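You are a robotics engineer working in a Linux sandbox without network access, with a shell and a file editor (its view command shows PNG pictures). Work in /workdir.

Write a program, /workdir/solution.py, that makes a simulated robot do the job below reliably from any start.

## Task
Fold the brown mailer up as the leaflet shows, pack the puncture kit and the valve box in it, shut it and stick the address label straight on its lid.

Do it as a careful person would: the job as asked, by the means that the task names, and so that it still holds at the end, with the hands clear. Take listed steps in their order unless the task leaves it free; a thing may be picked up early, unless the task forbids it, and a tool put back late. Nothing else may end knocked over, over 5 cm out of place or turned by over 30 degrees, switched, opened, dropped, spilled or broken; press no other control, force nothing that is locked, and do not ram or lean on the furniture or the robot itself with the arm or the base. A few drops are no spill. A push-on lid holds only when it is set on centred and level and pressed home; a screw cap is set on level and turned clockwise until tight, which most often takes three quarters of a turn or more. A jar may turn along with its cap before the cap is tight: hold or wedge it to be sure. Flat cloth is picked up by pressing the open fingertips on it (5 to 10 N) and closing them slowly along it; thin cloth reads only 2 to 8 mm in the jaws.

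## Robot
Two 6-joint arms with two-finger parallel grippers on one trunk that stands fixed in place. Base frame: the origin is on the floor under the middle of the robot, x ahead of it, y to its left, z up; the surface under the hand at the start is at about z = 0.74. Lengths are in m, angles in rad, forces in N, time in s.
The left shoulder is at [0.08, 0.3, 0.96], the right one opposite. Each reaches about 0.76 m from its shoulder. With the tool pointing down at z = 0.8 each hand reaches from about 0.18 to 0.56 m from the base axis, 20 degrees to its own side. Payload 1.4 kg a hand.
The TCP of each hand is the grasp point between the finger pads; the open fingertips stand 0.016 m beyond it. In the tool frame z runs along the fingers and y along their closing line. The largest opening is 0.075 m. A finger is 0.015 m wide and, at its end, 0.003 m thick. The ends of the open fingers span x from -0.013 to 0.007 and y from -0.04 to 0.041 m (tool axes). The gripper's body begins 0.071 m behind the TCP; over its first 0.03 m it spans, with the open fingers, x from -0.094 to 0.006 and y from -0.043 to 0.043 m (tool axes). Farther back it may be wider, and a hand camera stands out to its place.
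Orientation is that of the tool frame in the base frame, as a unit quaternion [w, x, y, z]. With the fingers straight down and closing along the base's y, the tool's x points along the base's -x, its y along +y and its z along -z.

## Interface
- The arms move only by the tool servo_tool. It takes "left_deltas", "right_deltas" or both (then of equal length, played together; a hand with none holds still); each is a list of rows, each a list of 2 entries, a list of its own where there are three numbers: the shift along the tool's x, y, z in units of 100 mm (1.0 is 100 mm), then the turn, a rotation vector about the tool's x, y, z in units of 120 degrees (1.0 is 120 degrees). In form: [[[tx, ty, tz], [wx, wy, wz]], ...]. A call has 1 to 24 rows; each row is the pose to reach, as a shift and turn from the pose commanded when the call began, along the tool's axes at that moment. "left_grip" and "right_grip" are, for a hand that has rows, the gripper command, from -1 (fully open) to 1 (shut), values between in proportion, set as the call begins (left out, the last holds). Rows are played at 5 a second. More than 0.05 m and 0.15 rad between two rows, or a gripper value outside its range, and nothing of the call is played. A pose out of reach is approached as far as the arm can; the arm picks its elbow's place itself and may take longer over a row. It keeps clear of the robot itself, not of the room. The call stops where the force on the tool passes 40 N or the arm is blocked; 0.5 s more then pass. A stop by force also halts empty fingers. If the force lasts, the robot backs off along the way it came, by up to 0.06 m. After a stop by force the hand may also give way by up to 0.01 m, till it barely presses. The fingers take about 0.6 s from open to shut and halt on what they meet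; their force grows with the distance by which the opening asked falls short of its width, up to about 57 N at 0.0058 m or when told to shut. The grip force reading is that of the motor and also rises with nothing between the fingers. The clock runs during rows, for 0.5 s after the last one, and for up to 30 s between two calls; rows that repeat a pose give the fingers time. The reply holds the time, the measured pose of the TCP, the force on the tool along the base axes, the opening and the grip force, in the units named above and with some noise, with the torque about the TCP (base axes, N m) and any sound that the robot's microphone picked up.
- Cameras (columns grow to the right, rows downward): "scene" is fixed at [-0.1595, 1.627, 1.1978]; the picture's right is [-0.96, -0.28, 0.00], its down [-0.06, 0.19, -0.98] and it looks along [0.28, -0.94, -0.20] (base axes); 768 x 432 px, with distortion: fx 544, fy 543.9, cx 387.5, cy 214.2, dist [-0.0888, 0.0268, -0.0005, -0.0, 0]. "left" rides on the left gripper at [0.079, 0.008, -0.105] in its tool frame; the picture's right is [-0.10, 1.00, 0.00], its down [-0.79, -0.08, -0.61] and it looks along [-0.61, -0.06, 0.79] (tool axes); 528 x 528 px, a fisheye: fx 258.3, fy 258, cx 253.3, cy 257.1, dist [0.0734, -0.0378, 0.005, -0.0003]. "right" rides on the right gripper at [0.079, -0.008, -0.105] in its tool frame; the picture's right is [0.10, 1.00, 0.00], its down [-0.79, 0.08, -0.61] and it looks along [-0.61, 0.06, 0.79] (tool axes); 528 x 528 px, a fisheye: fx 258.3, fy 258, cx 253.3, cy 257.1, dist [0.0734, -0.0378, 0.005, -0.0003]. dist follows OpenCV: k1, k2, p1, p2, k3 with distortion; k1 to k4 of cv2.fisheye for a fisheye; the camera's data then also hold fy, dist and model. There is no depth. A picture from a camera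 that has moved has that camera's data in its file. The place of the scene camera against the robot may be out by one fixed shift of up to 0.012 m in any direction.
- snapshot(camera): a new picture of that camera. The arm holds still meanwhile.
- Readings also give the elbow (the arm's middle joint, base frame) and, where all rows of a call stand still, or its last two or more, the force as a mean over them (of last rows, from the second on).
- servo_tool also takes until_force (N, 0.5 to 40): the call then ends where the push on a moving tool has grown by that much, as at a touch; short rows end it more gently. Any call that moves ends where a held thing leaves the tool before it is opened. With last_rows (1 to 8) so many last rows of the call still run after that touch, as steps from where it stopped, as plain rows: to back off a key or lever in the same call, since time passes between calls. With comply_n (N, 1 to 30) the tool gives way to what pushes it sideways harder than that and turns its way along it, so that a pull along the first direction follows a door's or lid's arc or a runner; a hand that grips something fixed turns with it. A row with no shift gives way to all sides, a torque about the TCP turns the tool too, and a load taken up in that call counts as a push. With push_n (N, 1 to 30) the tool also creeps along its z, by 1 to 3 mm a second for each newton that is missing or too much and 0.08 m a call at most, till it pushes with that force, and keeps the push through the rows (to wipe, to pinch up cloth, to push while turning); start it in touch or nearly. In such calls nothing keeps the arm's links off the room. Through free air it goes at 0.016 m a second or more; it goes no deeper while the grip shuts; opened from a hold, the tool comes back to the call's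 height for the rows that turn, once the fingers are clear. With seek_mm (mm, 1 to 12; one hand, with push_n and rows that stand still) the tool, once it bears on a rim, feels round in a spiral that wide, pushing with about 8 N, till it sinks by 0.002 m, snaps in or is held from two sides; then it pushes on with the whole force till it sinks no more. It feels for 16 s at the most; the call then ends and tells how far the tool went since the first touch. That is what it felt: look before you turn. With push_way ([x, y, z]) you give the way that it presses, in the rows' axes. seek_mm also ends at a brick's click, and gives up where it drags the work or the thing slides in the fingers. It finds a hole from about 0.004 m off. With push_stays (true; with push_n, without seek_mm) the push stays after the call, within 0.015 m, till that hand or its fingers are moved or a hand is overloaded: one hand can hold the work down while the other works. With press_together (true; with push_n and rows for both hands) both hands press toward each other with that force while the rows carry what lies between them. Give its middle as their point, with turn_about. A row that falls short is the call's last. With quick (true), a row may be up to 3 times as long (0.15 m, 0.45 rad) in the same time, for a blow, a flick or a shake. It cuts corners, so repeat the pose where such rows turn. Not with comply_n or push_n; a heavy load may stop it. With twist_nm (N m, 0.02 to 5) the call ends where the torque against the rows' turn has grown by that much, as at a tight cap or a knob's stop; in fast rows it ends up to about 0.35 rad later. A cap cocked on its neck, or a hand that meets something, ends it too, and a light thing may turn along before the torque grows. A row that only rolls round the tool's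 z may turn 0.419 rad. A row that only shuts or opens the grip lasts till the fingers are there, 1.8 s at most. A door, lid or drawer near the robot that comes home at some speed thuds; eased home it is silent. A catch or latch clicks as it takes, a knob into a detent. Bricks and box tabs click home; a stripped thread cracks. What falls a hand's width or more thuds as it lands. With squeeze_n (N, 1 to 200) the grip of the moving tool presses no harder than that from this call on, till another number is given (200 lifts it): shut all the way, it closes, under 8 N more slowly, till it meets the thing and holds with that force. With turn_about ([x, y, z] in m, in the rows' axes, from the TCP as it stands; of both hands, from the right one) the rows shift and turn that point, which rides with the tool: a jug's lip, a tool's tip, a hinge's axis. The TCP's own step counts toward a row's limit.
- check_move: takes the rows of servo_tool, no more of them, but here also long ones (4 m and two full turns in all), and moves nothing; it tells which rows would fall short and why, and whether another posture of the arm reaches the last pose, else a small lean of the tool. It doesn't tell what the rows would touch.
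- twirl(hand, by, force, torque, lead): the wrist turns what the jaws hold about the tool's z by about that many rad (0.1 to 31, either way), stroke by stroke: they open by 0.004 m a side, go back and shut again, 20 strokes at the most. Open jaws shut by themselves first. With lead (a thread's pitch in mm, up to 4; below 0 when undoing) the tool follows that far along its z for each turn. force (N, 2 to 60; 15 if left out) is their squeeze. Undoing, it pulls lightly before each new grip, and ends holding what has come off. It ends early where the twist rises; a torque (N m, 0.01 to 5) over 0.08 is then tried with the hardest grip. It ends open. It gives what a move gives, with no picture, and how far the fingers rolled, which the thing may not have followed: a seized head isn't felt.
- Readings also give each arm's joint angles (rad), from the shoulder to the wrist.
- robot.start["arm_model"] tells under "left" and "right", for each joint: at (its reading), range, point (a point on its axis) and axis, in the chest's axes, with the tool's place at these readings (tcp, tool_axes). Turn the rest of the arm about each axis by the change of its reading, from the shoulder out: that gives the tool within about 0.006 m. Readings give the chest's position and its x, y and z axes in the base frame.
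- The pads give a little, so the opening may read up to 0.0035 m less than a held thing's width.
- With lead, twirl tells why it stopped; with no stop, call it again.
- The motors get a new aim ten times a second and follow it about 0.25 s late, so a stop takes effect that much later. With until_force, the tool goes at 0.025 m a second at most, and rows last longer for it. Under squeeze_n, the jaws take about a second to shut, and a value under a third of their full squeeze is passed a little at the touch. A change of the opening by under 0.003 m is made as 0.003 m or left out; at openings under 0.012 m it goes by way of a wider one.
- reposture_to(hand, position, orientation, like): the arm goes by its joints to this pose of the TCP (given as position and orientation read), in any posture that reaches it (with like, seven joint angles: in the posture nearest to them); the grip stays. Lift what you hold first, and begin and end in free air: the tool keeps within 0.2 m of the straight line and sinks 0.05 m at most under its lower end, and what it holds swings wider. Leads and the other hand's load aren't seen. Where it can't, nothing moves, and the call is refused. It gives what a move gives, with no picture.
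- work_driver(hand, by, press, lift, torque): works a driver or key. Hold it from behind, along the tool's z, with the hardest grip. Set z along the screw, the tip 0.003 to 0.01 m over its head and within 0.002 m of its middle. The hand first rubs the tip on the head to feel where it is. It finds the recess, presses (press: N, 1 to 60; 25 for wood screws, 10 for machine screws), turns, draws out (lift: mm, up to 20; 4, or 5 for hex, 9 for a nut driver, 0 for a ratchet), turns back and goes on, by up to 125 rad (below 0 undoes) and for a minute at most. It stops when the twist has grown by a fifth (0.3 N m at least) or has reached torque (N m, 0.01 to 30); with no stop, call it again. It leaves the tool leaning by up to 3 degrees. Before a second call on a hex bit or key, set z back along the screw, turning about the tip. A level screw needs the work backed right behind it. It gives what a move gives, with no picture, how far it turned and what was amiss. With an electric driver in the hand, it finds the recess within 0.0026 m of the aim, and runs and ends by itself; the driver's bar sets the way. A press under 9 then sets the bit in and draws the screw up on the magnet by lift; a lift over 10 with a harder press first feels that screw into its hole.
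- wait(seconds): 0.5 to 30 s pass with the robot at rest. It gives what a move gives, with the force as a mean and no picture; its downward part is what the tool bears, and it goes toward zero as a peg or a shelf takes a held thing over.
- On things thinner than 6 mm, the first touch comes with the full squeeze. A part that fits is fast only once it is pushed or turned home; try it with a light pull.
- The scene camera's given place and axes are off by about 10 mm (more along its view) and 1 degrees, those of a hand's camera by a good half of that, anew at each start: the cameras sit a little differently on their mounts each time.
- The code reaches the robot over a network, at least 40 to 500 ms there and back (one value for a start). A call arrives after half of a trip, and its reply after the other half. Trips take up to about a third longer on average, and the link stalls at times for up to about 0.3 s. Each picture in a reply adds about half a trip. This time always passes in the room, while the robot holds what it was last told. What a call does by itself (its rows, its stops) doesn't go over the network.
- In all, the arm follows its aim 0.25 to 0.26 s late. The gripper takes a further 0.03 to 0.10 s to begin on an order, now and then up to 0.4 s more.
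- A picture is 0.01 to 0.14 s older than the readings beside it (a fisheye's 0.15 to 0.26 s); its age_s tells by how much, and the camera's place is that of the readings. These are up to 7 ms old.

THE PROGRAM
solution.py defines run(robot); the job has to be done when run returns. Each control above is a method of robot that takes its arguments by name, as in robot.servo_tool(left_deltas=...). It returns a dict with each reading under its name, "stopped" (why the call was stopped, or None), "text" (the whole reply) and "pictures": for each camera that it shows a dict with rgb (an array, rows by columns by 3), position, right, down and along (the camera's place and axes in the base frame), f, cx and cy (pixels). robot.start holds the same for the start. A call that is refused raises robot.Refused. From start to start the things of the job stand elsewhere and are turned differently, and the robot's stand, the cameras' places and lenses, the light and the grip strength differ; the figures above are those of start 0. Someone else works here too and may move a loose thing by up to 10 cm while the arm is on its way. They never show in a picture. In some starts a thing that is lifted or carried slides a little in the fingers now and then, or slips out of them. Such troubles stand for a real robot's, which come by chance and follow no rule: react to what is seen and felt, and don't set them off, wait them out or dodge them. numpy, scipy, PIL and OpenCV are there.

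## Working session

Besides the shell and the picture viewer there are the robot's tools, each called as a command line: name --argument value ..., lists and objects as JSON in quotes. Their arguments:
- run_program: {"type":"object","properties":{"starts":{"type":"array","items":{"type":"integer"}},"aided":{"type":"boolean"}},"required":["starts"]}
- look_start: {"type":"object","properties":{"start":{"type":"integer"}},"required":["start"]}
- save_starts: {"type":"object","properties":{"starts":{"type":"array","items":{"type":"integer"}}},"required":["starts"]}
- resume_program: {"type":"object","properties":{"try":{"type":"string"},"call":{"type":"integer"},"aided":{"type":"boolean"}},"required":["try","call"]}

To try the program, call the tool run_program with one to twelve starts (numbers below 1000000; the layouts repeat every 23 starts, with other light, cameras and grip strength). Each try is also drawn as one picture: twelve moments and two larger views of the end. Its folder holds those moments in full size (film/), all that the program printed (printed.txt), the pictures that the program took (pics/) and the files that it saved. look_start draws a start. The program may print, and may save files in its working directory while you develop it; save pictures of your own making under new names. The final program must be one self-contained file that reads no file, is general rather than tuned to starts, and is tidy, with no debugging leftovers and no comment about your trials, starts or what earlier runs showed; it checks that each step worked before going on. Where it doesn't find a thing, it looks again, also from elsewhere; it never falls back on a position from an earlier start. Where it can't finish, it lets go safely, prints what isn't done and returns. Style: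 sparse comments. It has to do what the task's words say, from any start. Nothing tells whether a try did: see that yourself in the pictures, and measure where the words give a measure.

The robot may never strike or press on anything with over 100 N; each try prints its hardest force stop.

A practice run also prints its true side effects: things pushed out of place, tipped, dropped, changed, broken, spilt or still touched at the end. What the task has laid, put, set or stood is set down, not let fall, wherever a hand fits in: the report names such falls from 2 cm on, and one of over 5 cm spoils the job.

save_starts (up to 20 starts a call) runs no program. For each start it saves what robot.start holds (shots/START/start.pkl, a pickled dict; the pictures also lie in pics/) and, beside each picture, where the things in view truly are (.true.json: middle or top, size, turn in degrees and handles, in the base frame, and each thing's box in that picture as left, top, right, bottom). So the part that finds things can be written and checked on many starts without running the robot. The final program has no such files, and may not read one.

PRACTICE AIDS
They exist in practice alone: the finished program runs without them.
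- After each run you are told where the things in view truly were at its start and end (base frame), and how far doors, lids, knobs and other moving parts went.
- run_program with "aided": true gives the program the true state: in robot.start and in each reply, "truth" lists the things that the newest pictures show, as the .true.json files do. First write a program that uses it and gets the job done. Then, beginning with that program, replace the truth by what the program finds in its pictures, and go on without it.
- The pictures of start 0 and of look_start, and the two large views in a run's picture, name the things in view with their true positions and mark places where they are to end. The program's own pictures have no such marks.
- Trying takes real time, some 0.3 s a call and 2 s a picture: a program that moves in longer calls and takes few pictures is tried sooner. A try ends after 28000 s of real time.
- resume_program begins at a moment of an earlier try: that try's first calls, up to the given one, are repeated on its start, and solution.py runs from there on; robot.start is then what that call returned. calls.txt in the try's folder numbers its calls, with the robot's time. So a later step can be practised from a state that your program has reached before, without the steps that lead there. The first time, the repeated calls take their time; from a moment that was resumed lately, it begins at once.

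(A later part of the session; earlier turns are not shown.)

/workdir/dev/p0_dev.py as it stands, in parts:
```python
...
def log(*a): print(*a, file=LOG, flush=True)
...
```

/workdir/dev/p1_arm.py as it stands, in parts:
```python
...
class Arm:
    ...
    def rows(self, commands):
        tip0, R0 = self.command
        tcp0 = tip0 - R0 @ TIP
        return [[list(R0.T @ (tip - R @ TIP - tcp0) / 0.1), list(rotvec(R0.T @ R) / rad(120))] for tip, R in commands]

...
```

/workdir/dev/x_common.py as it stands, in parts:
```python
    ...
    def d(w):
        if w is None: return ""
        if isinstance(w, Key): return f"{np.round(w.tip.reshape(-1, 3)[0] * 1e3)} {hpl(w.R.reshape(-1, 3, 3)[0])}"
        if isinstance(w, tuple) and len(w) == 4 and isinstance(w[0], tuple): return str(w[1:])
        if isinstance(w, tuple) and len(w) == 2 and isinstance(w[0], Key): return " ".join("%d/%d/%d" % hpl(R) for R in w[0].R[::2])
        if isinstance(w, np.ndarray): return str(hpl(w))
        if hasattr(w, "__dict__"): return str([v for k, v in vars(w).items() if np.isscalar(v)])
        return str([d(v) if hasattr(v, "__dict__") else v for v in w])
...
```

```bash
cd /workdir/dev; sed -n '/^class Roll/,/^class Move/p' p5_steps.py; sed -n '/MARK m17/,/MARK m18/p' ../runs/079_start4/log.txt | cut -c1-230 | head -80
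```

```text
class Roll(Step):
    """The side is swung up by its end; with the jaws astride it, the inner wall is turned down and pinched home."""
    # Outer, top and inner crease angles; the hand's lean; the jaws' gap; the force.
    RISE = ((5, 6, 5, 42, 0, 1), (14, 16, 10, 42, 0, 2), (30, 23, 11, 42, 10, 2), (50, 21, 9, 42, 30, 2), (70, 18, 7, 42, 50, 2),
            (90, 18, 7, 42, 66, 3), (92, 36, 13, 38, 68, 4))
    OVER = ((91, 61, 13, 24, 66, 4), (90, 80, 23, 14, 58, 4), (90, 91, 42, 7, 47, 4), (90, 92, 58, 2, 35, 4), (90, 92, 70, 0, 26, 3))
    spots = [(0.42, 0.04, -90), (0.42, 0.16, -90), (0.38, 0.275, -68), (0.47, 0.18, -60)]

    def __init__(self, state, end):
        self.name, parts = "inner" + end, [name + end for name in ("outer", "top", "inner")]
        self.rest = [deg(state[2 + INDEX[part]]) for part in parts]
        self.flat, self.sprung, marks = self.rest[0] < 9, sum(self.rest) > 120, np.array(self.RISE + self.OVER)
        self.marks = marks[marks[:, :3].sum(1) > (250 if sum(self.rest) > 250 else 200 if self.sprung else sum(self.rest) + 5)]
        self.first = (*self.rest, *(np.interp(sum(self.rest), marks[:, :3].sum(1), marks[:, k]) for k in (3, 4)), 0)
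        ways, some = sides(0 if end == "_r" else 180, (-15, -5, 5), range(-30, 41, 10)), self.marks[::-2]
        keys = stacked([stacked(self.under(way)[1:2] + [self.at(way, *mark) for mark in some]) for way in ways])
        room = 8 * MM + 2 * from_card(hand_balls(*keys[:3]), [state], parts + ["front_ear" + end, "back_ear" + end], skip=6).min(-1)
        states = [bent(state, front=90, **dict(zip(parts, mark))) for mark in (self.rest, *some)]
        self.offer(ways, keys, states, np.minimum(room, ENOUGH) - 1e-4 * np.abs([way.pitch for way in ways]))
        self.hold, self.after = handle([state] + states, 12), dict.fromkeys(parts, 88)

    def under(self, way):
        if self.flat:
            return [way.key(216, 14, 38), way.key(210, 3, 38), way.key(187, 3, 38)]
        if sum(self.rest) > 250:
            return [way.key(78, z, 0, 30, finger=0) for z in (75, 60, 30)]
        if self.sprung:
            # The outer finger stands the wall up again.
            points = [vec(83.2, CARD / 2) + 42 * polar(angle) + np.interp(angle, (30, 60), (9, 2)) * polar(angle - 90)
                      for angle in np.linspace(self.rest[0], 92, 4)]
            return [way.key(*point, 30, 70) for point in [points[0] + vec(4, 0) + off * polar(60) for off in (35, 0)] + points]
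        return [self.at(way, *self.first, off=off) for off in (14, 8, 0)]

    def at(self, way, outer, top, inner, lean, gap, force, off=0):
        """The inner finger behind the side's end: the edge bears on the finger till the fingertip bears on the card."""
        slopes = np.cumsum((outer, top, inner))
        edge = vec(83.2, CARD / 2) + polar(slopes) @ (55.1, 6.8, 53.5) + CARD / 2 * polar(slopes[-1] - 90)
        slope = max(slopes[-1], 99 - lean)
        point = edge - np.interp(slope, (140, 230), (13, 10)) * polar(slope) + (off + np.interp(slope, (100, 230), (2.5, 0))) * polar(slope - 90)
        return way.key(*point, lean, gap, force * polar(slope + 90), -1)

    def do(self, job, arm, way, seat):
        holder, clicks = job.room.other(arm), job.body.clicks
        job.done.discard("seat top" + self.name[-2:])
        job.approach(arm, self.under(way)[0])
        job.follow(arm, self.under(way)[1:2], 0.02)
        job.follow(holder, [self.hold.at(seat, job.state, lift=34 * self.flat)], 0.04, 1)
        job.follow(arm, self.under(way)[2:], 0.02)
        job.follow(holder, [self.hold.at(seat, job.state, press=press) for press in (0, 12)], 0.03, 1)
        for mark in self.marks:
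            job.follow(arm, [self.at(way, *mark)], 0.05)
            if mark[1] < 40 and norm(arm.tip - arm.aim[0]) > 0.014 * job.tries[self.title]:
                job.body.play({arm: [arm.pose]}, 0.04)
                raise Snag("the side won't come up")
        job.follow(arm, [way.key(75, 11, 0, 28, finger=0)], 0.02)
        for force, u in ((18, 77), (30, 79)):
            job.squeeze(arm, force)
            job.follow(arm, [way.key(u, 14, 0, 10, finger=0)], 0.02, 1, rest=3)
        # A light pinch that slips down the wall draws the tabs into their slots.
        gap = arm.gap / MM + 0.9
        for attempt in range(4):
            if job.body.clicks > clicks:
                break
            if attempt:
                job.unclasp(arm, 14)
                job.follow(arm, [way.key(79, 24, 0, 14, finger=0)], 0.03)
            job.unclasp(arm, gap)
            squeeze = arm.squeeze
            for z, force in ((14, 4), (10, 9), (12, 0)):
                job.follow(arm, [way.key(79, z, 0, gap, (0, -force), finger=0)], 0.02)
            gap += 0.3 if squeeze > 10 else -0.3
        job.unclasp(arm, 28)
        job.leave(arm, 60 * MM * UP)


class Seat(Step):
    """The fingertips, set across a rolled wall's top, press its tabs home."""

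    def __init__(self, state, end):
        self.name, self.x = "top" + end, 79 if end == "_r" else -79
        self.after = {name + end: 90 for name in ("outer", "top", "inner")}
        ways = [tool(heading, pitch, lean) for heading, pitch, lean in product((0, 180), (-8, 0, 8), range(-40, 41, 10))]
        keys = stacked([stacked([self.at(R, 72), self.at(R, 58, 22)]) for R in ways])
        self.offer(ways, keys, [state] * 2, np.minimum(2 * from_card(hand_balls(*keys[:3]), [state], skip=3).min(1), ENOUGH)
                   - 0.01 * (1 + keys.R[:, 0, 2, 2]))

    def at(self, R, z, force=0):
        return Key(vec(self.x, -8, z) * MM, R, 0.0, wrench(-force * UP))

    def do(self, job, arm, way, seat):
        job.approach(arm, self.at(way, 70))
        job.follow(arm, [self.at(way, 58, force) for force in (0, 20)], 0.02, rest=3)
        job.leave(arm)


class Move(Step):
MARK m17 436
PLAN Roll inner_r 14.4 right [1, -15, 20] seat [(0, -88), 1, -45]
   route [0, 1] cost 0.54 tight [ 69.6 115.3] 
437 r [314.5  18.4 232. ] e [-146.6   88.5    2. ] F [-1.  2.  1.] g 40.3/0 w[ 7.9  9.1 69.4] 
438 r [460.8 -71.  230.6] e [-0.3 -0.9  0.6] F [-1. -0.  1.] g 40.3/0  
   route [0, 14, 1] cost 0.38 tight [115.3  17.6] 
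439 l [  0.8 -80.2  65.5] e [ 0.8 -0.1 -0.3] F [-2. -2.  2.] g 35.9/0  
440 snap left 
  fit 0.95 [66] off [  1.5 -10.5] -0.7 {'top_l': (-3, 0)}
441 l [  0.7 -79.7  65.3] e [ 0.7  0.4 -0.5] F [-0. -0. -0.] g 35.9/0  
442 l [  0.1 -68.7  25.9] e [ 0.1  0.  -1.6] F [ 0. -2.  1.] g 35.9/0  
443 l [  0.9 -65.7  27.5] e [0.9 3.1 0. ] F [-0. -0.  0.] g 2.6/24  mailer=(362, 128, 742, -92, 0) back=90
444 l [  0.8 -59.2  28.7] e [0.8 2.7 0.2] F [ 0. -1.  3.] g 2.6/24  mailer=(361, 129, 741, -91, 0) front=89
   route [0, 17, 1] cost 0.44 tight [115.2  10.1] 
445 r [219.6  -9.3  15.7] e [2.3 0.  0. ] F [-0.  0.  1.] g 0.0/39  
446 snap right 
  fit 0.96 [153] off [  1.9 -10. ] -2.2 {'top_r': (-3, 0), 'inner_r': (3, 0), 'top_l': (-3, 0)}
447 r [218.4 -10.2  15.6] e [ 1.1 -0.8 -0. ] F [ 0.  0. -0.] g 0.0/39  
448 r [211.1  -8.9   4.8] e [-0.2  0.5  0.2] F [ 1. -1.  2.] g 0.0/40  
449 l [  0.2 -60.4  61.8] e [ 0.2  1.3 -0.6] F [ 1.  0. -0.] g 2.6/25  mailer=(358, 131, 759, -92, 16) front=74 back=86
450 r [190.4  -7.7   4.3] e [ 2.1  1.7 -0.3] F [ 2. -1.  1.] g 0.0/40  mailer=(359, 131, 759, -91, 16) back=85
451 l [  2.4 -61.5  30.3] e [2.4 0.1 1.8] F [-3.  0. 16.] g 2.6/24  mailer=(359, 132, 742, -92, 0) front=90 inner_r=2 top_r=3 outer_r=6
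452 r [192.8  -8.8  11. ] e [-0.2  0.6  0.8] F [-0.  2.  2.] g 0.0/39  inner_r=3
453 r [184.   -9.2  38.9] e [ 3.1  0.1 -1.8] F [ 4. -1. -3.] g 0.0/39  inner_r=9 top_r=10 outer_r=14
454 r [158.9  -7.4  68.6] e [-2.6  1.9  1.3] F [ 1. -0. -1.] g 10.0/0  outer_r=38
455 r [143.2  -8.   80.9] e [-1.1  1.4  0.1] F [ 1.  0. -2.] g 30.0/0  inner_r=7 top_r=8 outer_r=57
456 r [120.1  -8.3  87.2] e [-2.6  1.1  1.6] F [ 3. -1. -0.] g 49.6/0  outer_r=75 back_ear_r=87
457 r [91.7 -9.2 80.6] e [-1.6  0.1 -0.1] F [ 4. -1.  0.] g 65.5/0  inner_r=10 top_r=12 outer_r=90 back_ear_r=90
458 r [72.9 -8.9 71.2] e [-2.8  0.5  0.6] F [4. 0. 3.] g 68.8/0  top_r=35 inner_r=14
459 r [64.5 -8.5 61. ] e [-3.5  0.9 -0.6] F [ 1. -1.  2.] g 65.9/0  top_r=62 inner_r=13
460 r [64.4 -8.7 45.3] e [ 0.9  0.7 -0.1] F [ 2. -1.  2.] g 57.7/0  top_r=90.9 inner_r=17 outer_r=87 back_ear_r=92
461 r [73.1 -9.2 24.6] e [ 5.9  0.2 -2.7] F [ 1. -0.  2.] g 47.0/1  outer_r=89 inner_r=52 top_r=97.8 back_ear_r=90 back=86
462 r [74.5 -8.9 22.6] e [3.5 0.4 1.7] F [ 1. -1.  3.] g 35.2/2  mailer=(359, 131, 742, -92, 0) inner_r=61.4 top_r=98.2
463 r [72.1 -8.3 20.9] e [-2.4  1.1  3.4] F [ 1. -2.  3.] g 26.3/1  mailer=(359, 130, 742, -92, 0) inner_r=61.7
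464 r [71.8 -7.8 19.1] e [-3.2  1.6  6.1] F [0. 0. 3.] g 26.3/2  inner_r=60 top_r=97.8 back_ear_r=89
465 r [72.9 -7.9 18.9] e [-2.1  1.4  5.9] F [1. 0. 4.] g 22.6/15  mailer=(359, 130, 741, -92, 0) inner_r=68.4 top_r=93.0 back_ear_r=90
466 r [73.5 -7.4 19.5] e [-3.5  2.   3.5] F [0. 1. 1.] g 21.8/15  inner_r=71.2 top_r=91.2 back_ear_r=89
467 r [74.4 -7.8 19.9] e [-2.6  1.5  3.8] F [-0.  0.  2.] g 18.1/25  inner_r=88.4 outer_r=90 top_r=78.6 back_ear_r=90
468 r [78.3 -8.3 19.7] e [-0.7  1.1  3.7] F [-3.  1.  1.] g 8.9/26  mailer=(359, 130, 742, -92, 0) inner_r=109.6 top_r=70.5
469 r [77.8 -8.6 19.4] e [-1.2  0.7  3.3] F [-2.  1.  1.] g 10.0/3  inner_r=109.2 top_r=69.4
470 r [77.  -7.9 20.1] e [-2.   1.5  4. ] F [0. 1. 4.] g 10.0/3  mailer=(359, 130, 741, -92, 0)
471 r [75.5 -7.8 11.3] e [-3.5  1.6 -0.7] F [-0. -2.  9.] g 10.4/5  
472 r [78.2 -8.5 10.9] e [-0.8  0.8 -3.2] F [-1.  0. -2.] g 10.4/3  mailer=(359, 130, 742, -92, 1)
473 r [79.7 -9.1 10.5] e [ 0.7  0.2 -3.5] F [-0. -1. -1.] g 14.1/0  mailer=(359, 130, 742, -92, 0)
474 r [80.  -9.5 23. ] e [ 1.  -0.1 -3. ] F [ 1. -1. -2.] g 14.1/0  
475 r [79.  -8.9 24.3] e [ 0.   0.5 -1.8] F [ 3. -1. -0.] g 10.7/6  mailer=(359, 129, 742, -92, 0) inner_r=107.4 front=89 top_r=69.7
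   !! stopped in row 4 (right hand): the held thing left the tool; the commanded pose is now the measured one ['stopped in row 4 (right hand): the held thing left the tool; the commanded pose is now the measured one']
476 l [  6.  -60.7  31.7] e [6.  1.  3.2] F [-0. -0.  2.] g 2.2/57 w[ 0.8 -2.6 -0.7] 
476 r [79.2 -9.5 24.5] e [ 0.2 -0.2 -1.6] F [ 2. -0. -1.] g 8.9/20  inner_r=110.6 front=90 top_r=69.4
   !! stopped in row 2 (right hand): the held thing left the tool; the commanded pose is now the measured one ['stopped in row 2 (right hand): the held thing left the tool; the commanded pose is now the measured one']
477 l [  3.9 -61.   30.3] e [3.9 0.7 1.8] F [ 1. -1. 12.] g 2.2/57 w[ 0.8 -2.1 -0.7] 
477 r [78.7 -8.4 26.3] e [-0.3  0.9  0.3] F [-4.  3. -1.] g 9.2/19  front=89
478 r [77.6 -8.3 19.8] e [-1.4  1.   3.8] F [-1.  1.  4.] g 12.9/0  inner_r=107.6 top_r=69.7
479 r [75.2 -8.1  9.9] e [-3.8  1.3 -2.1] F [-0. -1.  3.] g 10.7/2  mailer=(359, 129, 741, -92, 0) inner_r=109.2 top_r=69.4
   !! stopped in row 4 (right hand): the force on the tool passed its limit at 40 N (the readings are from after the stop); the commanded pose is now the measured one ['stopped in row 4 (right hand): the force on the tool passed i
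SNAG Snag stopped in row 4 (right hand): the force on the tool passed its limit at 40 N (the readings are from after the stop); the commanded pose is now the measured one
480 l [  1.9 -63.4  27.7] e [ 0.2 -0.2  0.1] F [-0. -0.  1.] g 16.3/0  mailer=(359, 129, 742, -92, 0) inner_r=107.1 top_r=73.1
481 l [-24.4 -61.3  51.3] e [-0.7  2.  -0.5] F [ 0. -1. -1.] g 16.3/0  
482 r [ 79.7 -11.2   7. ] e [ 1.3 -0.6  0.5] F [-1.  0.  0.] g 9.2/7  mailer=(359, 128, 742, -92, 0) inner_r=104.9 top_r=75.4
483 r [ 87.9 -22.5  30.3] e [ 9.3 -0.2 -9.2] F [-1.  2. -2.] g 9.2/8 w[-0.2 -2.  -0.5] mailer=(349, 119, 759, -94, 3)
   route [0, 3, 1] cost 0.40 tight [ -4.1 115.3] 
484 l [-213.9 -104.   231.7] e [1.6 1.2 1.7] F [ 1. -0. -1.] g 16.3/0  mailer=(347, 121, 761, -93, 2) inner_r=103.1 top_r=77.2 front=90
   route [0, 3, 1] cost 0.55 tight [ -3.1 115.3] 
486 r [464.4 -67.9 232.5] e [ 0.9 -1.1  2.5] F [-1. -1. -2.] g 9.2/7  mailer=(285, -253, 963, -90, 20)
   route [0, 1] cost 0.45 tight [115.5  84.9] 
488 r [311.6   7.6 218.9] e [200.9  38.6   7.3] F [ 1.  1. -1.] g 9.2/7 w[-11.1 -15.5 -68.4] mailer=(280, -165, 955, -8, 8)
489 r [110.  -31.8 210.5] e [-0.6 -0.7 -1.2] F [ 2. -1. -1.] g 9.2/7  mailer=(281, -44, 924, 60, 15) front=89
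490 snap right 
   route [0, 1] cost 0.45 tight [ 84.9 115.3] 
491 r [339.4   0.2 218.5] e [-124.1   67.   -11.5] F [-1.  3.  0.] g 9.2/7 w[ 7.3  9.5 70.2] mailer=(276, -178, 955, -19, 10)
492 r [463.5 -67.5 229.5] e [ 0.  -0.6 -0.5] F [0. 2. 1.] g 9.2/7  mailer=(286, -252, 961, -90, 21)
   route [0, 1] cost 0.31 tight [117.2  51.6] 
493 l [ 26.4 -50.1 207.3] e [ 0.5 -0.9 -1.2] F [-0.  2.  1.] g 16.3/0  
494 snap left 
  amiss {'outer_r'} 0.18518518518518517
  amiss {'outer_r'} 0.18518518518518517
495 snap scene mailer=(285, -252, 961, -90, 21)
  SEEN 0.19 [362.9 119.  -93.2] {'front': 89} off [ 77.9 371. ] -3.2 {'back': (91, 86), 'back_ear_r': (84, 90), 'outer_r': (2, 90), 'top_r': (-3, 77), 'inner_r': (3, 103)} clicks 0
   route [0, 1] cost 0.02 tight [51.6 51.6] 
496 l [ 26.2 -50.6 207.6] e [ 0.3 -1.5 -1. ] F [1. 1. 0.] g 16.3/0  
```

```bash
cd /workdir/dev; cat > /workdir/tmp/t11.py <<'EOF'
import re,glob
for f in sorted(glob.glob('/workdir/runs/07[6-9]_start*/log.txt')):
    st={}; on=False
    for l in open(f):
        if l.startswith('PLAN Roll'):
            on=True; end=l.split()[2][-1]; rows=[]; head=f.split('/')[3]+' '+' '.join(l.split()[2:8]); started=False
        for k,v in re.findall(r' (\w+)=(-?[\d.]+)',l): st[k]=float(v)
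        if on:
            m=re.match(r'\d+ (\w) \[ *(\S+) +(\S+) +(\S+?) *\] e .*F \[ *(\S+) +(\S+) +(\S+?)\] g ([\d.]+)/(\d+)',l)
            if m and m[1]==head.split()[3][0]:
                if int(m[9])>=22 and float(m[8])<12 and not started: started=True; head+=' back=%d'%st.get('back',0)
                if started and float(m[8])<20: rows.append('%d:%s/%s,F%d,t%d'%(float(m[4]),m[8],m[9],float(m[7]),st.get('top_'+end,0)))
            if 'click' in l and 'heard' in l: rows.append('CLICK')
            if '40 N' in l and '!!' in l: rows.append('STOP40')
            if 'left the tool' in l: rows.append('left')
            if 'SEEN' in l or 'SNAG' in l:
                on=False; print(head,' '.join(rows)[:330])
EOF
python3 /workdir/tmp/t11.py
```

```text
076_start0 inner_r 19.2 right [1, -15, 40] back=91 233:0.0/44,F1,t0 127:0.0/44,F1,t0 19:0.0/44,F1,t0 16:0.0/44,F0,t0 17:0.0/44,F1,t0 8:0.0/44,F1,t0 5:0.0/44,F1,t0 12:0.0/44,F0,t3 42:0.0/44,F-2,t11 75:9.9/0,F-1,t10 22:16.1/26,F1,t75 23:8.8/27,F0,t70 23:10.1/3,F0,t69 25:10.1/3,F4,t69 25:9.6/5,F4,t79 left 21:9.6/5,F12,t80 CLICK 16:9.6/5,F-1,t80
076_start0 inner_l 20.5 left [-1, 5, 30] back=90 15:0.0/39,F1,t0 15:0.0/39,F1,t0 5:0.0/38,F1,t0 4:0.0/38,F-1,t0 10:0.0/38,F0,t4 39:0.0/39,F-1,t9 68:9.9/0,F-2,t11
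076_start0 inner_l 21.8 left [-1, -5, 40] back=90 16:8.6/40,F-3,t70 16:8.6/39,F-4,t70 15:10.1/6,F0,t69 17:10.1/6,F0,t69 10:9.6/2,F0,t80 CLICK left 8:9.6/2,F6,t80 8:9.6/2,F-4,t80
076_start3 inner_r 22.1 right [1, -5, 30] back=91 195:0.0/42,F-1,t0 230:0.0/42,F-1,t0 17:0.0/41,F2,t0 17:0.0/41,F2,t0 17:0.0/42,F1,t0 17:0.0/42,F-3,t0 6:0.0/42,F1,t0 3:0.0/42,F3,t-1 11:0.0/42,F0,t3 42:0.0/42,F-1,t10 72:9.9/0,F-3,t9 18:8.6/31,F0,t71 18:8.6/31,F0,t71 18:10.2/4,F0,t69 19:10.2/4,F4,t69 13:10.6/6,F10,t69 11:10.2/4,F0,t69 11:14.2/0,F-1,t69 25:14.2/0,F-2,t69 24:9.2/5,
076_start3 inner_l 22.1 left [-1, 5, 30] back=88 15:0.0/37,F1,t0 13:0.0/37,F-1,t0 15:0.0/37,F-2,t0 6:0.0/37,F2,t0 4:0.0/37,F-1,t0 13:0.0/36,F1,t5 42:0.0/37,F-1,t9 69:9.9/0,F-2,t9 19:8.9/30,F-2,t74 19:8.9/30,F0,t74 19:9.9/2,F-1,t77 20:9.9/1,F2,t80 CLICK 7:9.6/1,F6,t81 6:9.6/1,F-5,t81
076_start8 inner_r 20.8 right [1, -15, 30] back=91 14:0.0/38,F1,t0 16:0.0/39,F0,t0 6:0.0/40,F1,t0 3:0.0/39,F2,t0 10:0.0/39,F1,t4 39:0.0/39,F-1,t11 71:9.9/0,F-2,t10 19:8.7/34,F0,t70 19:8.7/34,F0,t70 18:10.3/5,F0,t69 20:10.3/5,F4,t69 15:10.6/6,F8,t69 11:10.3/5,F-1,t69 11:14.4/1,F-1,t69 24:14.4/0,F-2,t69 23:9.9/6,F0,t69 24:9.9/6,F7,t69 17:10.3/8,F9,t69 12:10.3/6,F0,t69 12:14.1/0,F-
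076_start8 inner_l 18.2 left [-1, 5, 40] back=88 229:0.0/39,F0,t0 14:0.0/39,F3,t0 15:0.0/39,F-2,t0 17:0.0/40,F2,t0 5:0.0/39,F1,t0 4:0.0/39,F-2,t0 10:0.0/39,F2,t4 41:0.0/39,F-2,t10 69:9.9/0,F0,t13 17:8.7/30,F-2,t70 17:8.7/30,F-3,t70 17:9.9/2,F0,t76 18:9.9/1,F0,t77 9:9.5/1,F8,t81 CLICK 10:9.9/2,F-4,t81
078_start9 inner_r 20.5 right [1, -15, 30] back=89 249:0.0/46,F2,t0 232:0.0/46,F1,t0 19:0.0/46,F2,t0 16:0.0/46,F2,t0 16:0.0/47,F-1,t0 6:0.0/46,F2,t0 4:0.0/46,F3,t-1 13:0.0/46,F0,t4 41:0.0/46,F-2,t10 72:9.9/0,F-2,t9 18:8.4/41,F1,t71 18:8.4/41,F1,t71 17:10.2/6,F0,t69 18:10.2/6,F4,t69 13:9.3/2,F3,t77 left 11:9.3/2,F11,t78 9:9.3/2,F-1,t78 9:14.3/0,F-1,t78 20:14.3/0,F-2,t78 20:9.3/4,
078_start9 inner_l 22.1 left [-1, 5, 30] back=88 15:0.0/46,F0,t0 16:0.0/46,F2,t0 14:0.0/46,F-1,t0 14:0.0/46,F-1,t0 17:0.0/46,F0,t0 6:0.0/46,F1,t0 5:0.0/46,F0,t0 11:0.0/47,F0,t4 40:0.0/46,F-1,t9 69:9.9/0,F-2,t9 17:8.7/28,F-2,t72 17:8.7/27,F-1,t72 16:9.9/1,F0,t77 17:9.6/2,F1,t79 9:9.6/0,F9,t81 CLICK 9:9.6/1,F-3,t81
079_start10 inner_r 21.8 right [1, -5, 30] back=89 14:0.0/41,F2,t0 14:0.0/42,F1,t0 4:0.0/42,F2,t0 2:0.0/42,F1,t-1 9:0.0/42,F2,t3 39:0.0/42,F-1,t10 71:9.9/0,F-1,t10 18:8.9/29,F1,t70 18:8.6/29,F1,t70 15:10.2/4,F0,t69 16:10.2/4,F4,t69 10:10.6/6,F8,t69 8:9.6/1,F-1,t74 left 9:9.6/1,F-2,t75 9:13.5/0,F-2,t76 22:13.5/0,F-1,t76 22:9.6/2,F0,t77 15:9.6/1,F4,t80 CLICK 8:9.6/1,F10,t81 7:9.6/
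079_start10 inner_l 21.4 left [-1, -5, 30] back=88 18:0.0/40,F1,t0 18:0.0/40,F-1,t0 16:0.0/40,F1,t0 6:0.0/40,F1,t0 4:0.0/40,F-2,t0 11:0.0/40,F0,t4 41:0.0/39,F-1,t10 69:9.9/0,F0,t11 16:8.9/30,F-2,t78 16:8.9/30,F-2,t78 16:9.9/1,F-1,t79 17:9.9/1,F2,t80 CLICK 6:9.9/0,F8,t81 7:9.9/1,F-2,t81
079_start11 inner_r 21.7 right [1, -15, 20] back=88 229:0.0/42,F0,t0 14:0.0/42,F2,t0 13:0.0/43,F1,t0 14:0.0/42,F-1,t0 5:0.0/42,F1,t0 5:0.0/42,F3,t0 10:0.0/42,F-1,t3 40:0.0/42,F-2,t10 69:9.9/0,F-2,t10 17:19.2/13,F0,t80 17:8.7/26,F2,t70 17:8.7/26,F0,t70 16:10.2/5,F0,t69 17:10.2/4,F5,t69 13:10.6/6,F9,t69 11:9.7/1,F-1,t75 left 14:9.7/2,F-2,t76 16:13.8/0,F-1,t76 24:13.8/0,F-1,t77 24:9
079_start11 inner_l 22.7 left [-1, 5, 30] back=88 17:0.0/42,F1,t0 17:0.0/41,F1,t0 7:0.0/42,F1,t0 5:0.0/42,F-1,t0 11:0.0/41,F1,t4 41:0.0/41,F-2,t9 69:9.9/0,F-1,t11 16:8.7/34,F-3,t72 16:8.7/33,F-3,t72 16:9.6/1,F-2,t77 17:9.6/2,F0,t78 9:9.5/1,F7,t81 CLICK 9:9.5/1,F-4,t81
079_start12 inner_r 18.6 right [1, 5, 30] back=89 231:0.0/46,F1,t0 16:0.0/46,F1,t0 17:0.0/46,F-2,t0 18:0.0/46,F0,t0 16:0.0/46,F0,t0 5:0.0/46,F2,t0 3:0.0/46,F8,t0 10:0.0/46,F2,t3 41:0.0/46,F-2,t11 71:9.9/0,F-3,t10 18:8.8/27,F0,t73 18:8.8/26,F0,t73 18:9.8/2,F-1,t77 18:9.7/1,F2,t80 CLICK 10:9.5/0,F12,t81 8:9.7/0,F-2,t81
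079_start12 inner_l 20.7 left [-1, 5, 30] back=88 16:0.0/46,F2,t0 15:0.0/46,F2,t0 15:0.0/46,F-2,t0 3:0.0/46,F1,t0 4:0.0/46,F-1,t0 8:0.0/46,F0,t4 40:0.0/46,F-2,t10 69:9.9/0,F-2,t10 15:8.7/29,F0,t71 15:8.7/29,F-1,t71 15:9.7/2,F-1,t77 15:9.6/1,F2,t80 CLICK 7:9.8/2,F8,t81 7:9.7/2,F-4,t81
079_start13 inner_r 21.2 right [1, -15, 30] back=90 16:0.0/44,F0,t0 17:0.0/44,F0,t0 5:0.0/44,F1,t0 3:0.0/45,F1,t-1 11:0.0/45,F0,t4 43:0.0/45,F-3,t11 72:10.0/0,F-2,t10 19:8.9/27,F1,t70 19:8.9/27,F0,t70 19:10.0/4,F1,t69 21:10.0/4,F4,t69 11:10.4/5,F7,t69 9:10.4/3,F-3,t69 8:14.1/0,F-1,t69 23:14.1/0,F-2,t69 25:9.6/2,F-3,t74 17:9.6/2,F3,t81 CLICK 8:9.6/1,F10,t81 6:9.6/1,F-2,t81
079_start13 inner_l 21.7 left [-1, 5, 30] back=88 16:0.0/45,F1,t0 13:0.0/44,F0,t0 17:0.0/45,F-1,t0 6:0.0/44,F2,t0 5:0.0/45,F-1,t0 11:0.0/44,F1,t5 42:0.0/44,F-2,t8 69:10.0/0,F-2,t8 17:8.9/35,F-2,t72 16:8.9/34,F-1,t72 17:9.6/2,F-1,t77 18:9.6/2,F0,t79 8:9.6/2,F5,t81 CLICK 8:9.6/0,F-3,t81
079_start14 inner_r 21.7 right [1, -15, 20] back=86 228:0.0/41,F0,t0 14:0.0/40,F2,t0 15:0.0/40,F1,t0 4:0.0/40,F2,t0 3:0.0/40,F2,t0 9:0.0/40,F-1,t3 38:0.0/40,F-1,t10 67:9.9/0,F-2,t10 16:8.6/36,F1,t70 16:8.6/36,F1,t69 16:10.1/5,F0,t69 17:10.1/5,F4,t69 10:10.3/6,F8,t69 6:9.5/2,F2,t76 left 7:9.4/2,F-1,t77 9:14.4/0,F-2,t77 16:14.4/0,F-1,t78 17:9.4/4,F0,t78 14:9.5/4,F5,t80 CLICK 8:9.4/
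079_start14 inner_l 20.1 left [-1, -5, 30] back=88 16:0.0/44,F2,t0 15:0.0/44,F1,t0 4:0.0/44,F1,t0 5:0.0/44,F-1,t0 9:0.0/45,F1,t4 40:0.0/44,F-1,t9 68:9.9/0,F-3,t10 16:18.4/14,F0,t78 16:8.6/35,F-3,t72 16:8.6/36,F-2,t72 17:9.6/2,F-1,t77 18:9.5/2,F1,t79 7:9.5/1,F4,t81 CLICK 9:9.5/2,F-4,t81
079_start2 inner_r 16.7 right [1, 5, 40] back=86 207:0.0/42,F2,t1 229:0.0/42,F0,t1 144:0.0/43,F0,t1 9:0.0/43,F-1,t1 16:0.0/43,F-1,t1 24:0.0/42,F1,t1 18:0.0/42,F1,t1 7:0.0/43,F0,t1 4:0.0/42,F-1,t1 13:0.0/42,F1,t4 38:0.0/42,F-1,t9 70:9.9/0,F0,t11 19:16.4/13,F1,t73 19:8.7/34,F0,t72 18:8.7/34,F0,t72 17:9.6/1,F-2,t77 18:9.6/2,F2,t80 CLICK 12:9.6/2,F11,t81 8:9.6/1,F-1,t81
079_start2 inner_l 21.7 left [-1, 5, 30] back=88 14:0.0/42,F1,t0 14:0.0/42,F1,t0 16:0.0/42,F-1,t0 17:0.0/42,F1,t0 15:0.0/42,F-1,t0 3:0.0/42,F1,t0 3:0.0/43,F-1,t0 10:0.0/42,F0,t4 40:0.0/42,F-1,t10 67:9.9/0,F-1,t10 14:18.0/14,F-1,t76 14:8.7/26,F-3,t72 14:8.7/27,F-3,t72 14:9.9/2,F0,t77 15:9.9/1,F1,t79 6:9.9/1,F8,t81 CLICK 7:9.9/2,F-3,t81
079_start4 inner_r 14.4 right [1, -15, 20] back=90 15:0.0/39,F1,t0 15:0.0/39,F0,t0 4:0.0/40,F2,t0 4:0.0/40,F1,t0 11:0.0/39,F2,t3 38:0.0/39,F-3,t10 68:10.0/0,F-1,t10 19:18.1/25,F2,t78 19:8.9/26,F1,t70 19:10.0/3,F1,t69 20:10.0/3,F4,t69 11:10.4/5,F9,t69 10:10.4/3,F-2,t69 10:14.1/0,F-1,t69 23:14.1/0,F-2,t69 24:10.7/6,F0,t69 left 24:8.9/20,F-1,t69 left 26:9.2/19,F-1,t69 19:12.9/0,F4,
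079_start5 inner_r 21.7 right [1, -15, 20] back=86 246:0.0/40,F1,t0 230:0.0/39,F2,t0 19:0.0/39,F2,t0 15:0.0/39,F1,t0 15:0.0/39,F1,t0 3:0.0/39,F1,t0 2:0.0/40,F2,t0 9:0.0/40,F0,t3 40:0.0/40,F-2,t10 70:9.9/0,F-2,t9 17:8.6/30,F0,t72 17:8.6/30,F0,t72 17:9.7/1,F1,t79 15:9.5/1,F2,t80 CLICK 7:9.5/1,F8,t81 8:9.5/1,F-2,t81
079_start5 inner_l 21.6 left [-1, 5, 30] back=88 16:0.0/39,F0,t0 15:0.0/40,F-1,t0 6:0.0/40,F0,t0 4:0.0/39,F-2,t0 10:0.0/39,F0,t4 41:0.0/40,F-1,t9 68:9.9/0,F0,t9 15:16.2/12,F-1,t74 16:8.6/28,F-3,t70 16:8.6/28,F-3,t70 16:10.3/4,F0,t69 17:10.3/4,F1,t69 12:10.4/5,F7,t69 10:10.3/4,F0,t69 13:14.2/0,F-2,t69 26:14.2/0,F-2,t69 27:9.7/6,F0,t69 23:9.7/7,F10,t69 17:10.1/8,F11,t69 15:9.4/4
079_start6 inner_r 20.8 right [1, -5, 30] back=91 206:0.0/45,F-2,t0 232:0.0/45,F-1,t0 20:0.0/45,F1,t0 17:0.0/45,F1,t0 16:0.0/45,F-1,t0 5:0.0/45,F1,t0 4:0.0/45,F1,t0 10:0.0/45,F0,t3 38:0.0/45,F-1,t11 70:9.9/0,F-3,t12 17:8.6/36,F-1,t70 17:8.6/36,F0,t70 17:10.2/5,F-1,t69 18:9.9/5,F3,t69 11:10.2/6,F7,t69 9:9.6/2,F0,t73 left 9:9.6/1,F-2,t74 9:14.4/0,F-1,t75 22:14.4/0,F-1,t76 23:9.6/
079_start6 inner_l 20.9 left [-1, -5, 30] back=88 15:0.0/42,F2,t0 13:0.0/42,F-1,t0 15:0.0/42,F-1,t0 6:0.0/42,F1,t0 6:0.0/43,F-1,t0 11:0.0/41,F1,t4 39:0.0/41,F-2,t10 70:9.9/0,F-2,t11 16:9.0/29,F0,t72 16:8.6/27,F-2,t72 16:8.6/28,F-4,t72 16:9.9/2,F0,t77 17:9.6/1,F0,t77 8:9.6/1,F4,t81 CLICK 8:9.6/1,F0,t81
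079_start7 inner_r 19.5 right [1, -5, 40] back=88 209:0.0/44,F1,t0 230:0.0/44,F0,t0 18:0.0/44,F1,t0 17:0.0/44,F2,t0 7:0.0/44,F1,t0 3:0.0/44,F0,t0 12:0.0/44,F0,t4 39:0.0/44,F-2,t10 70:10.0/0,F0,t12 17:19.8/15,F2,t82 17:8.8/28,F-2,t71 18:8.8/28,F0,t71 18:9.7/1,F-1,t77 17:9.7/1,F3,t80 CLICK 12:9.5/0,F11,t81 7:9.5/0,F-2,t81
079_start7 inner_l 21.8 left [-1, 5, 30] back=88 18:0.0/44,F1,t0 18:0.0/45,F0,t0 7:0.0/43,F2,t0 6:0.0/44,F-1,t0 12:0.0/44,F0,t4 41:0.0/44,F0,t10 70:10.0/0,F-1,t11 17:17.5/13,F-2,t77 17:8.5/36,F-2,t71 17:8.5/36,F-2,t71 17:9.5/2,F0,t77 17:9.5/2,F0,t78 7:9.5/1,F5,t81 CLICK 9:9.5/1,F-3,t81
```

```bash
cd /workdir/dev; grep -B14 -A6 "40 N" ../runs/079_start11/log.txt | cut -c1-170 | head -40; grep -l "passed its limit" ../runs/0[67]*/log.txt; grep -h "^479\|^480\|^481" ../runs/079_start4/calls.txt | cut -c1-400; sed -n 1,53p p0_dev.py
```

```text
93 r [ 242.4 -362.9  229.1] e [ 2.   2.1 -0.9] F [ 1.  1. -1.] g 30.0/0  
   route [0, 1] cost 0.41 tight [115.2   8. ] 
94 l [-44.6   9.3  13.4] e [ 0.4 -0.7  0.4] F [-3. -1.  1.] g 0.0/42  
95 snap left 
  fit 0.94 [109] off [-6.3  2.8] 1.1 {'front': (8, 11)}
96 l [-46.    9.2  11.3] e [-1.  -0.8 -1.7] F [ 3.  2. -0.] g 0.0/42  
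97 l [-43.3   9.3   5. ] e [ 1.7 -0.7  2. ] F [ 0.  0. 26.] g 0.0/42  
   route [0, 19, 1] cost 0.55 tight [115.1   0.3] 
98 r [  34.7 -109.5   19.9] e [-0.3 -1.2 -0.8] F [ 0. -0.  2.] g 30.0/0  
99 snap right 
  fit 0.95 [93] off [-5.7  2.7] 1.0 {'front': (8, 11)}
100 r [  35.  -108.1   20.2] e [ 0.   0.2 -0.5] F [-0. -0.  2.] g 30.0/0  
101 r [  34.8 -108.1   15.4] e [-0.2  0.2  2.7] F [ 1. -7.  9.] g 29.9/0  
102 r [  34.5 -103.8   15. ] e [-0.5 -5.8  2.3] F [-1.  2. -1.] g 29.9/0  mailer=(421, 69, 742, -54, 0)
   !! stopped in row 5 (right hand): the force on the tool passed its limit at 40 N (the readings are from after the stop); the commanded pose is now the measured one ['s
SNAG Snag stopped in row 5 (right hand): the force on the tool passed its limit at 40 N (the readings are from after the stop); the commanded pose is now the measured one
103 l [-46.    9.    2.2] e [1.6 1.  0.1] F [ 0. -0.  2.] g 0.0/42  mailer=(421, 69, 741, -54, 0)
104 l [-48.6   8.3  29.9] e [-1.2  0.1 -7.2] F [-0. -0. -0.] g 0.0/43  mailer=(421, 69, 742, -54, 0)
105 r [  34.3 -103.5   15.5] e [-0.4 -0.6 -0.2] F [-0.  1.  0.] g 30.0/0  
106 r [  34.3 -130.6   40.2] e [-0.6 -2.6  0. ] F [ 0.  1. -2.] g 30.0/0  
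   route [0, 1] cost 0.40 tight [ 32.  115.3] 
107 l [-301.4   44.2  225.3] e [ 0.4 -1.1 -4.7] F [1. 2. 1.] g 0.0/42  
../runs/061_start3/log.txt
../runs/061_start8/log.txt
../runs/063_start5/log.txt
../runs/076_start0/log.txt
../runs/079_start11/log.txt
../runs/079_start4/log.txt
479 1154.3 s servo_tool
480 1155.8 s servo_tool
481 1157.8 s servo_tool


# DEV-ONLY helpers
import pickle, time, sys
FRESH = []
np.set_printoptions(precision=1, suppress=True, linewidth=220)
LOG = open("log.txt", "w")
REC = []
TRUTH = {}
CALLS = [0]
def log(*a): print(*a, file=LOG, flush=True)
def trace(body, arms):
    r = body.reply
    sh = E.shape if "E" in globals() else None
    for arm in arms:
        p, R = arm.pose
        RM = rz(E.x[2])
        log(CALLS[0], arm.name[0], RM.T @ (p - [E.x[0], E.x[1], TABLE]) * 1e3, "e", RM.T @ (p - arm.aim[0]) * 1e3, "F", np.round(RM.T @ arm.force), "g %.1f/%.0f" % (arm.gap * 1e3, r[arm.name + "_grasp_force"]), ("w" + str(deg(RM.T @ rotvec(R @ arm.aim[1].T)))) if norm(rotvec(R @ arm.aim[1].T)) > 0.025 else "", angles(r) if arm is arms[-1] else "")
        REC.append((CALLS[0], arm.name, inverse(arm.side, *arm.command), arm.q.copy(), arm.way.copy(), arm.lead.copy(), arm.push.copy(), arm.force.copy()))
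    extra = [l for l in r["text"].split("\n") if not l.startswith(("time_s", "left_", "right_", "chest", "left joints", "stops so far", "right joints", "head pan"))]
    if extra or r["stopped"]: log("   !!", r["stopped"], extra)
TNAME = {"front wall": "front", "back wall": "back", "lid": "lid", "tuck flap": "tuck"}
for s_, e_ in (("right", "_r"), ("left", "_l")):
    for a_, b_ in (("front ear", "front_ear"), ("back ear", "back_ear"), ("outer wall", "outer"), ("wall top", "top"), ("inner wall", "inner"), ("lid wing", "wing")): TNAME[s_ + " " + a_] = b_ + e_
LASTT = {}
def angles(r):
    out = []
    for t in r.get("truth") or []:
        if t["name"][13:] in TNAME:
            k, v = TNAME[t["name"][13:]], round(t["now"])
            fine = k[:3] in ("top", "inn") and LASTT.get("top" + k[-2:], 0) > 60 and v > 60
            if fine: v = t["now"]
            if abs(LASTT.get(k, 0) - v) >= (0.25 if fine else 1): out.append(f"{k}={v}"); LASTT[k] = v
        elif t["name"] in ("brown mailer", "puncture kit", "valve box", "address label"):
            v = (round(t["centre"][0] * 1e3), round(t["centre"][1] * 1e3), round(t["centre"][2] * 1e3), round(t["yaw"]), t["tilt"])
            if LASTT.get(t["name"]) != v: out.append(f"{t['name'].split()[-1]}={v}"); LASTT[t["name"]] = v
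    return " ".join(out)
class Spy:
    def __init__(s, robot):
        s.robot = robot; s.start = robot.start; s.Refused = robot.Refused; s.note(robot.start)
    def note(s, r):
        FRESH.clear()
        for t in r.get("truth") or []:
            k = TNAME.get(t["name"][13:], t["name"]) if t["name"].startswith("brown") else t["name"]; TRUTH[k] = t; FRESH.append(k)
    def __getattr__(s, name):
        def call(**kw):
            r = getattr(s.robot, name)(**kw); CALLS[0] += 1; s.note(r)
            if name == "snapshot":
                log(CALLS[0], "snap", kw["camera"], angles(r))
            return r
        return call
def true_pose():
    t = TRUTH["brown mailer"]; return vec(t["centre"][0], t["centre"][1], rad(t["yaw"]))
```

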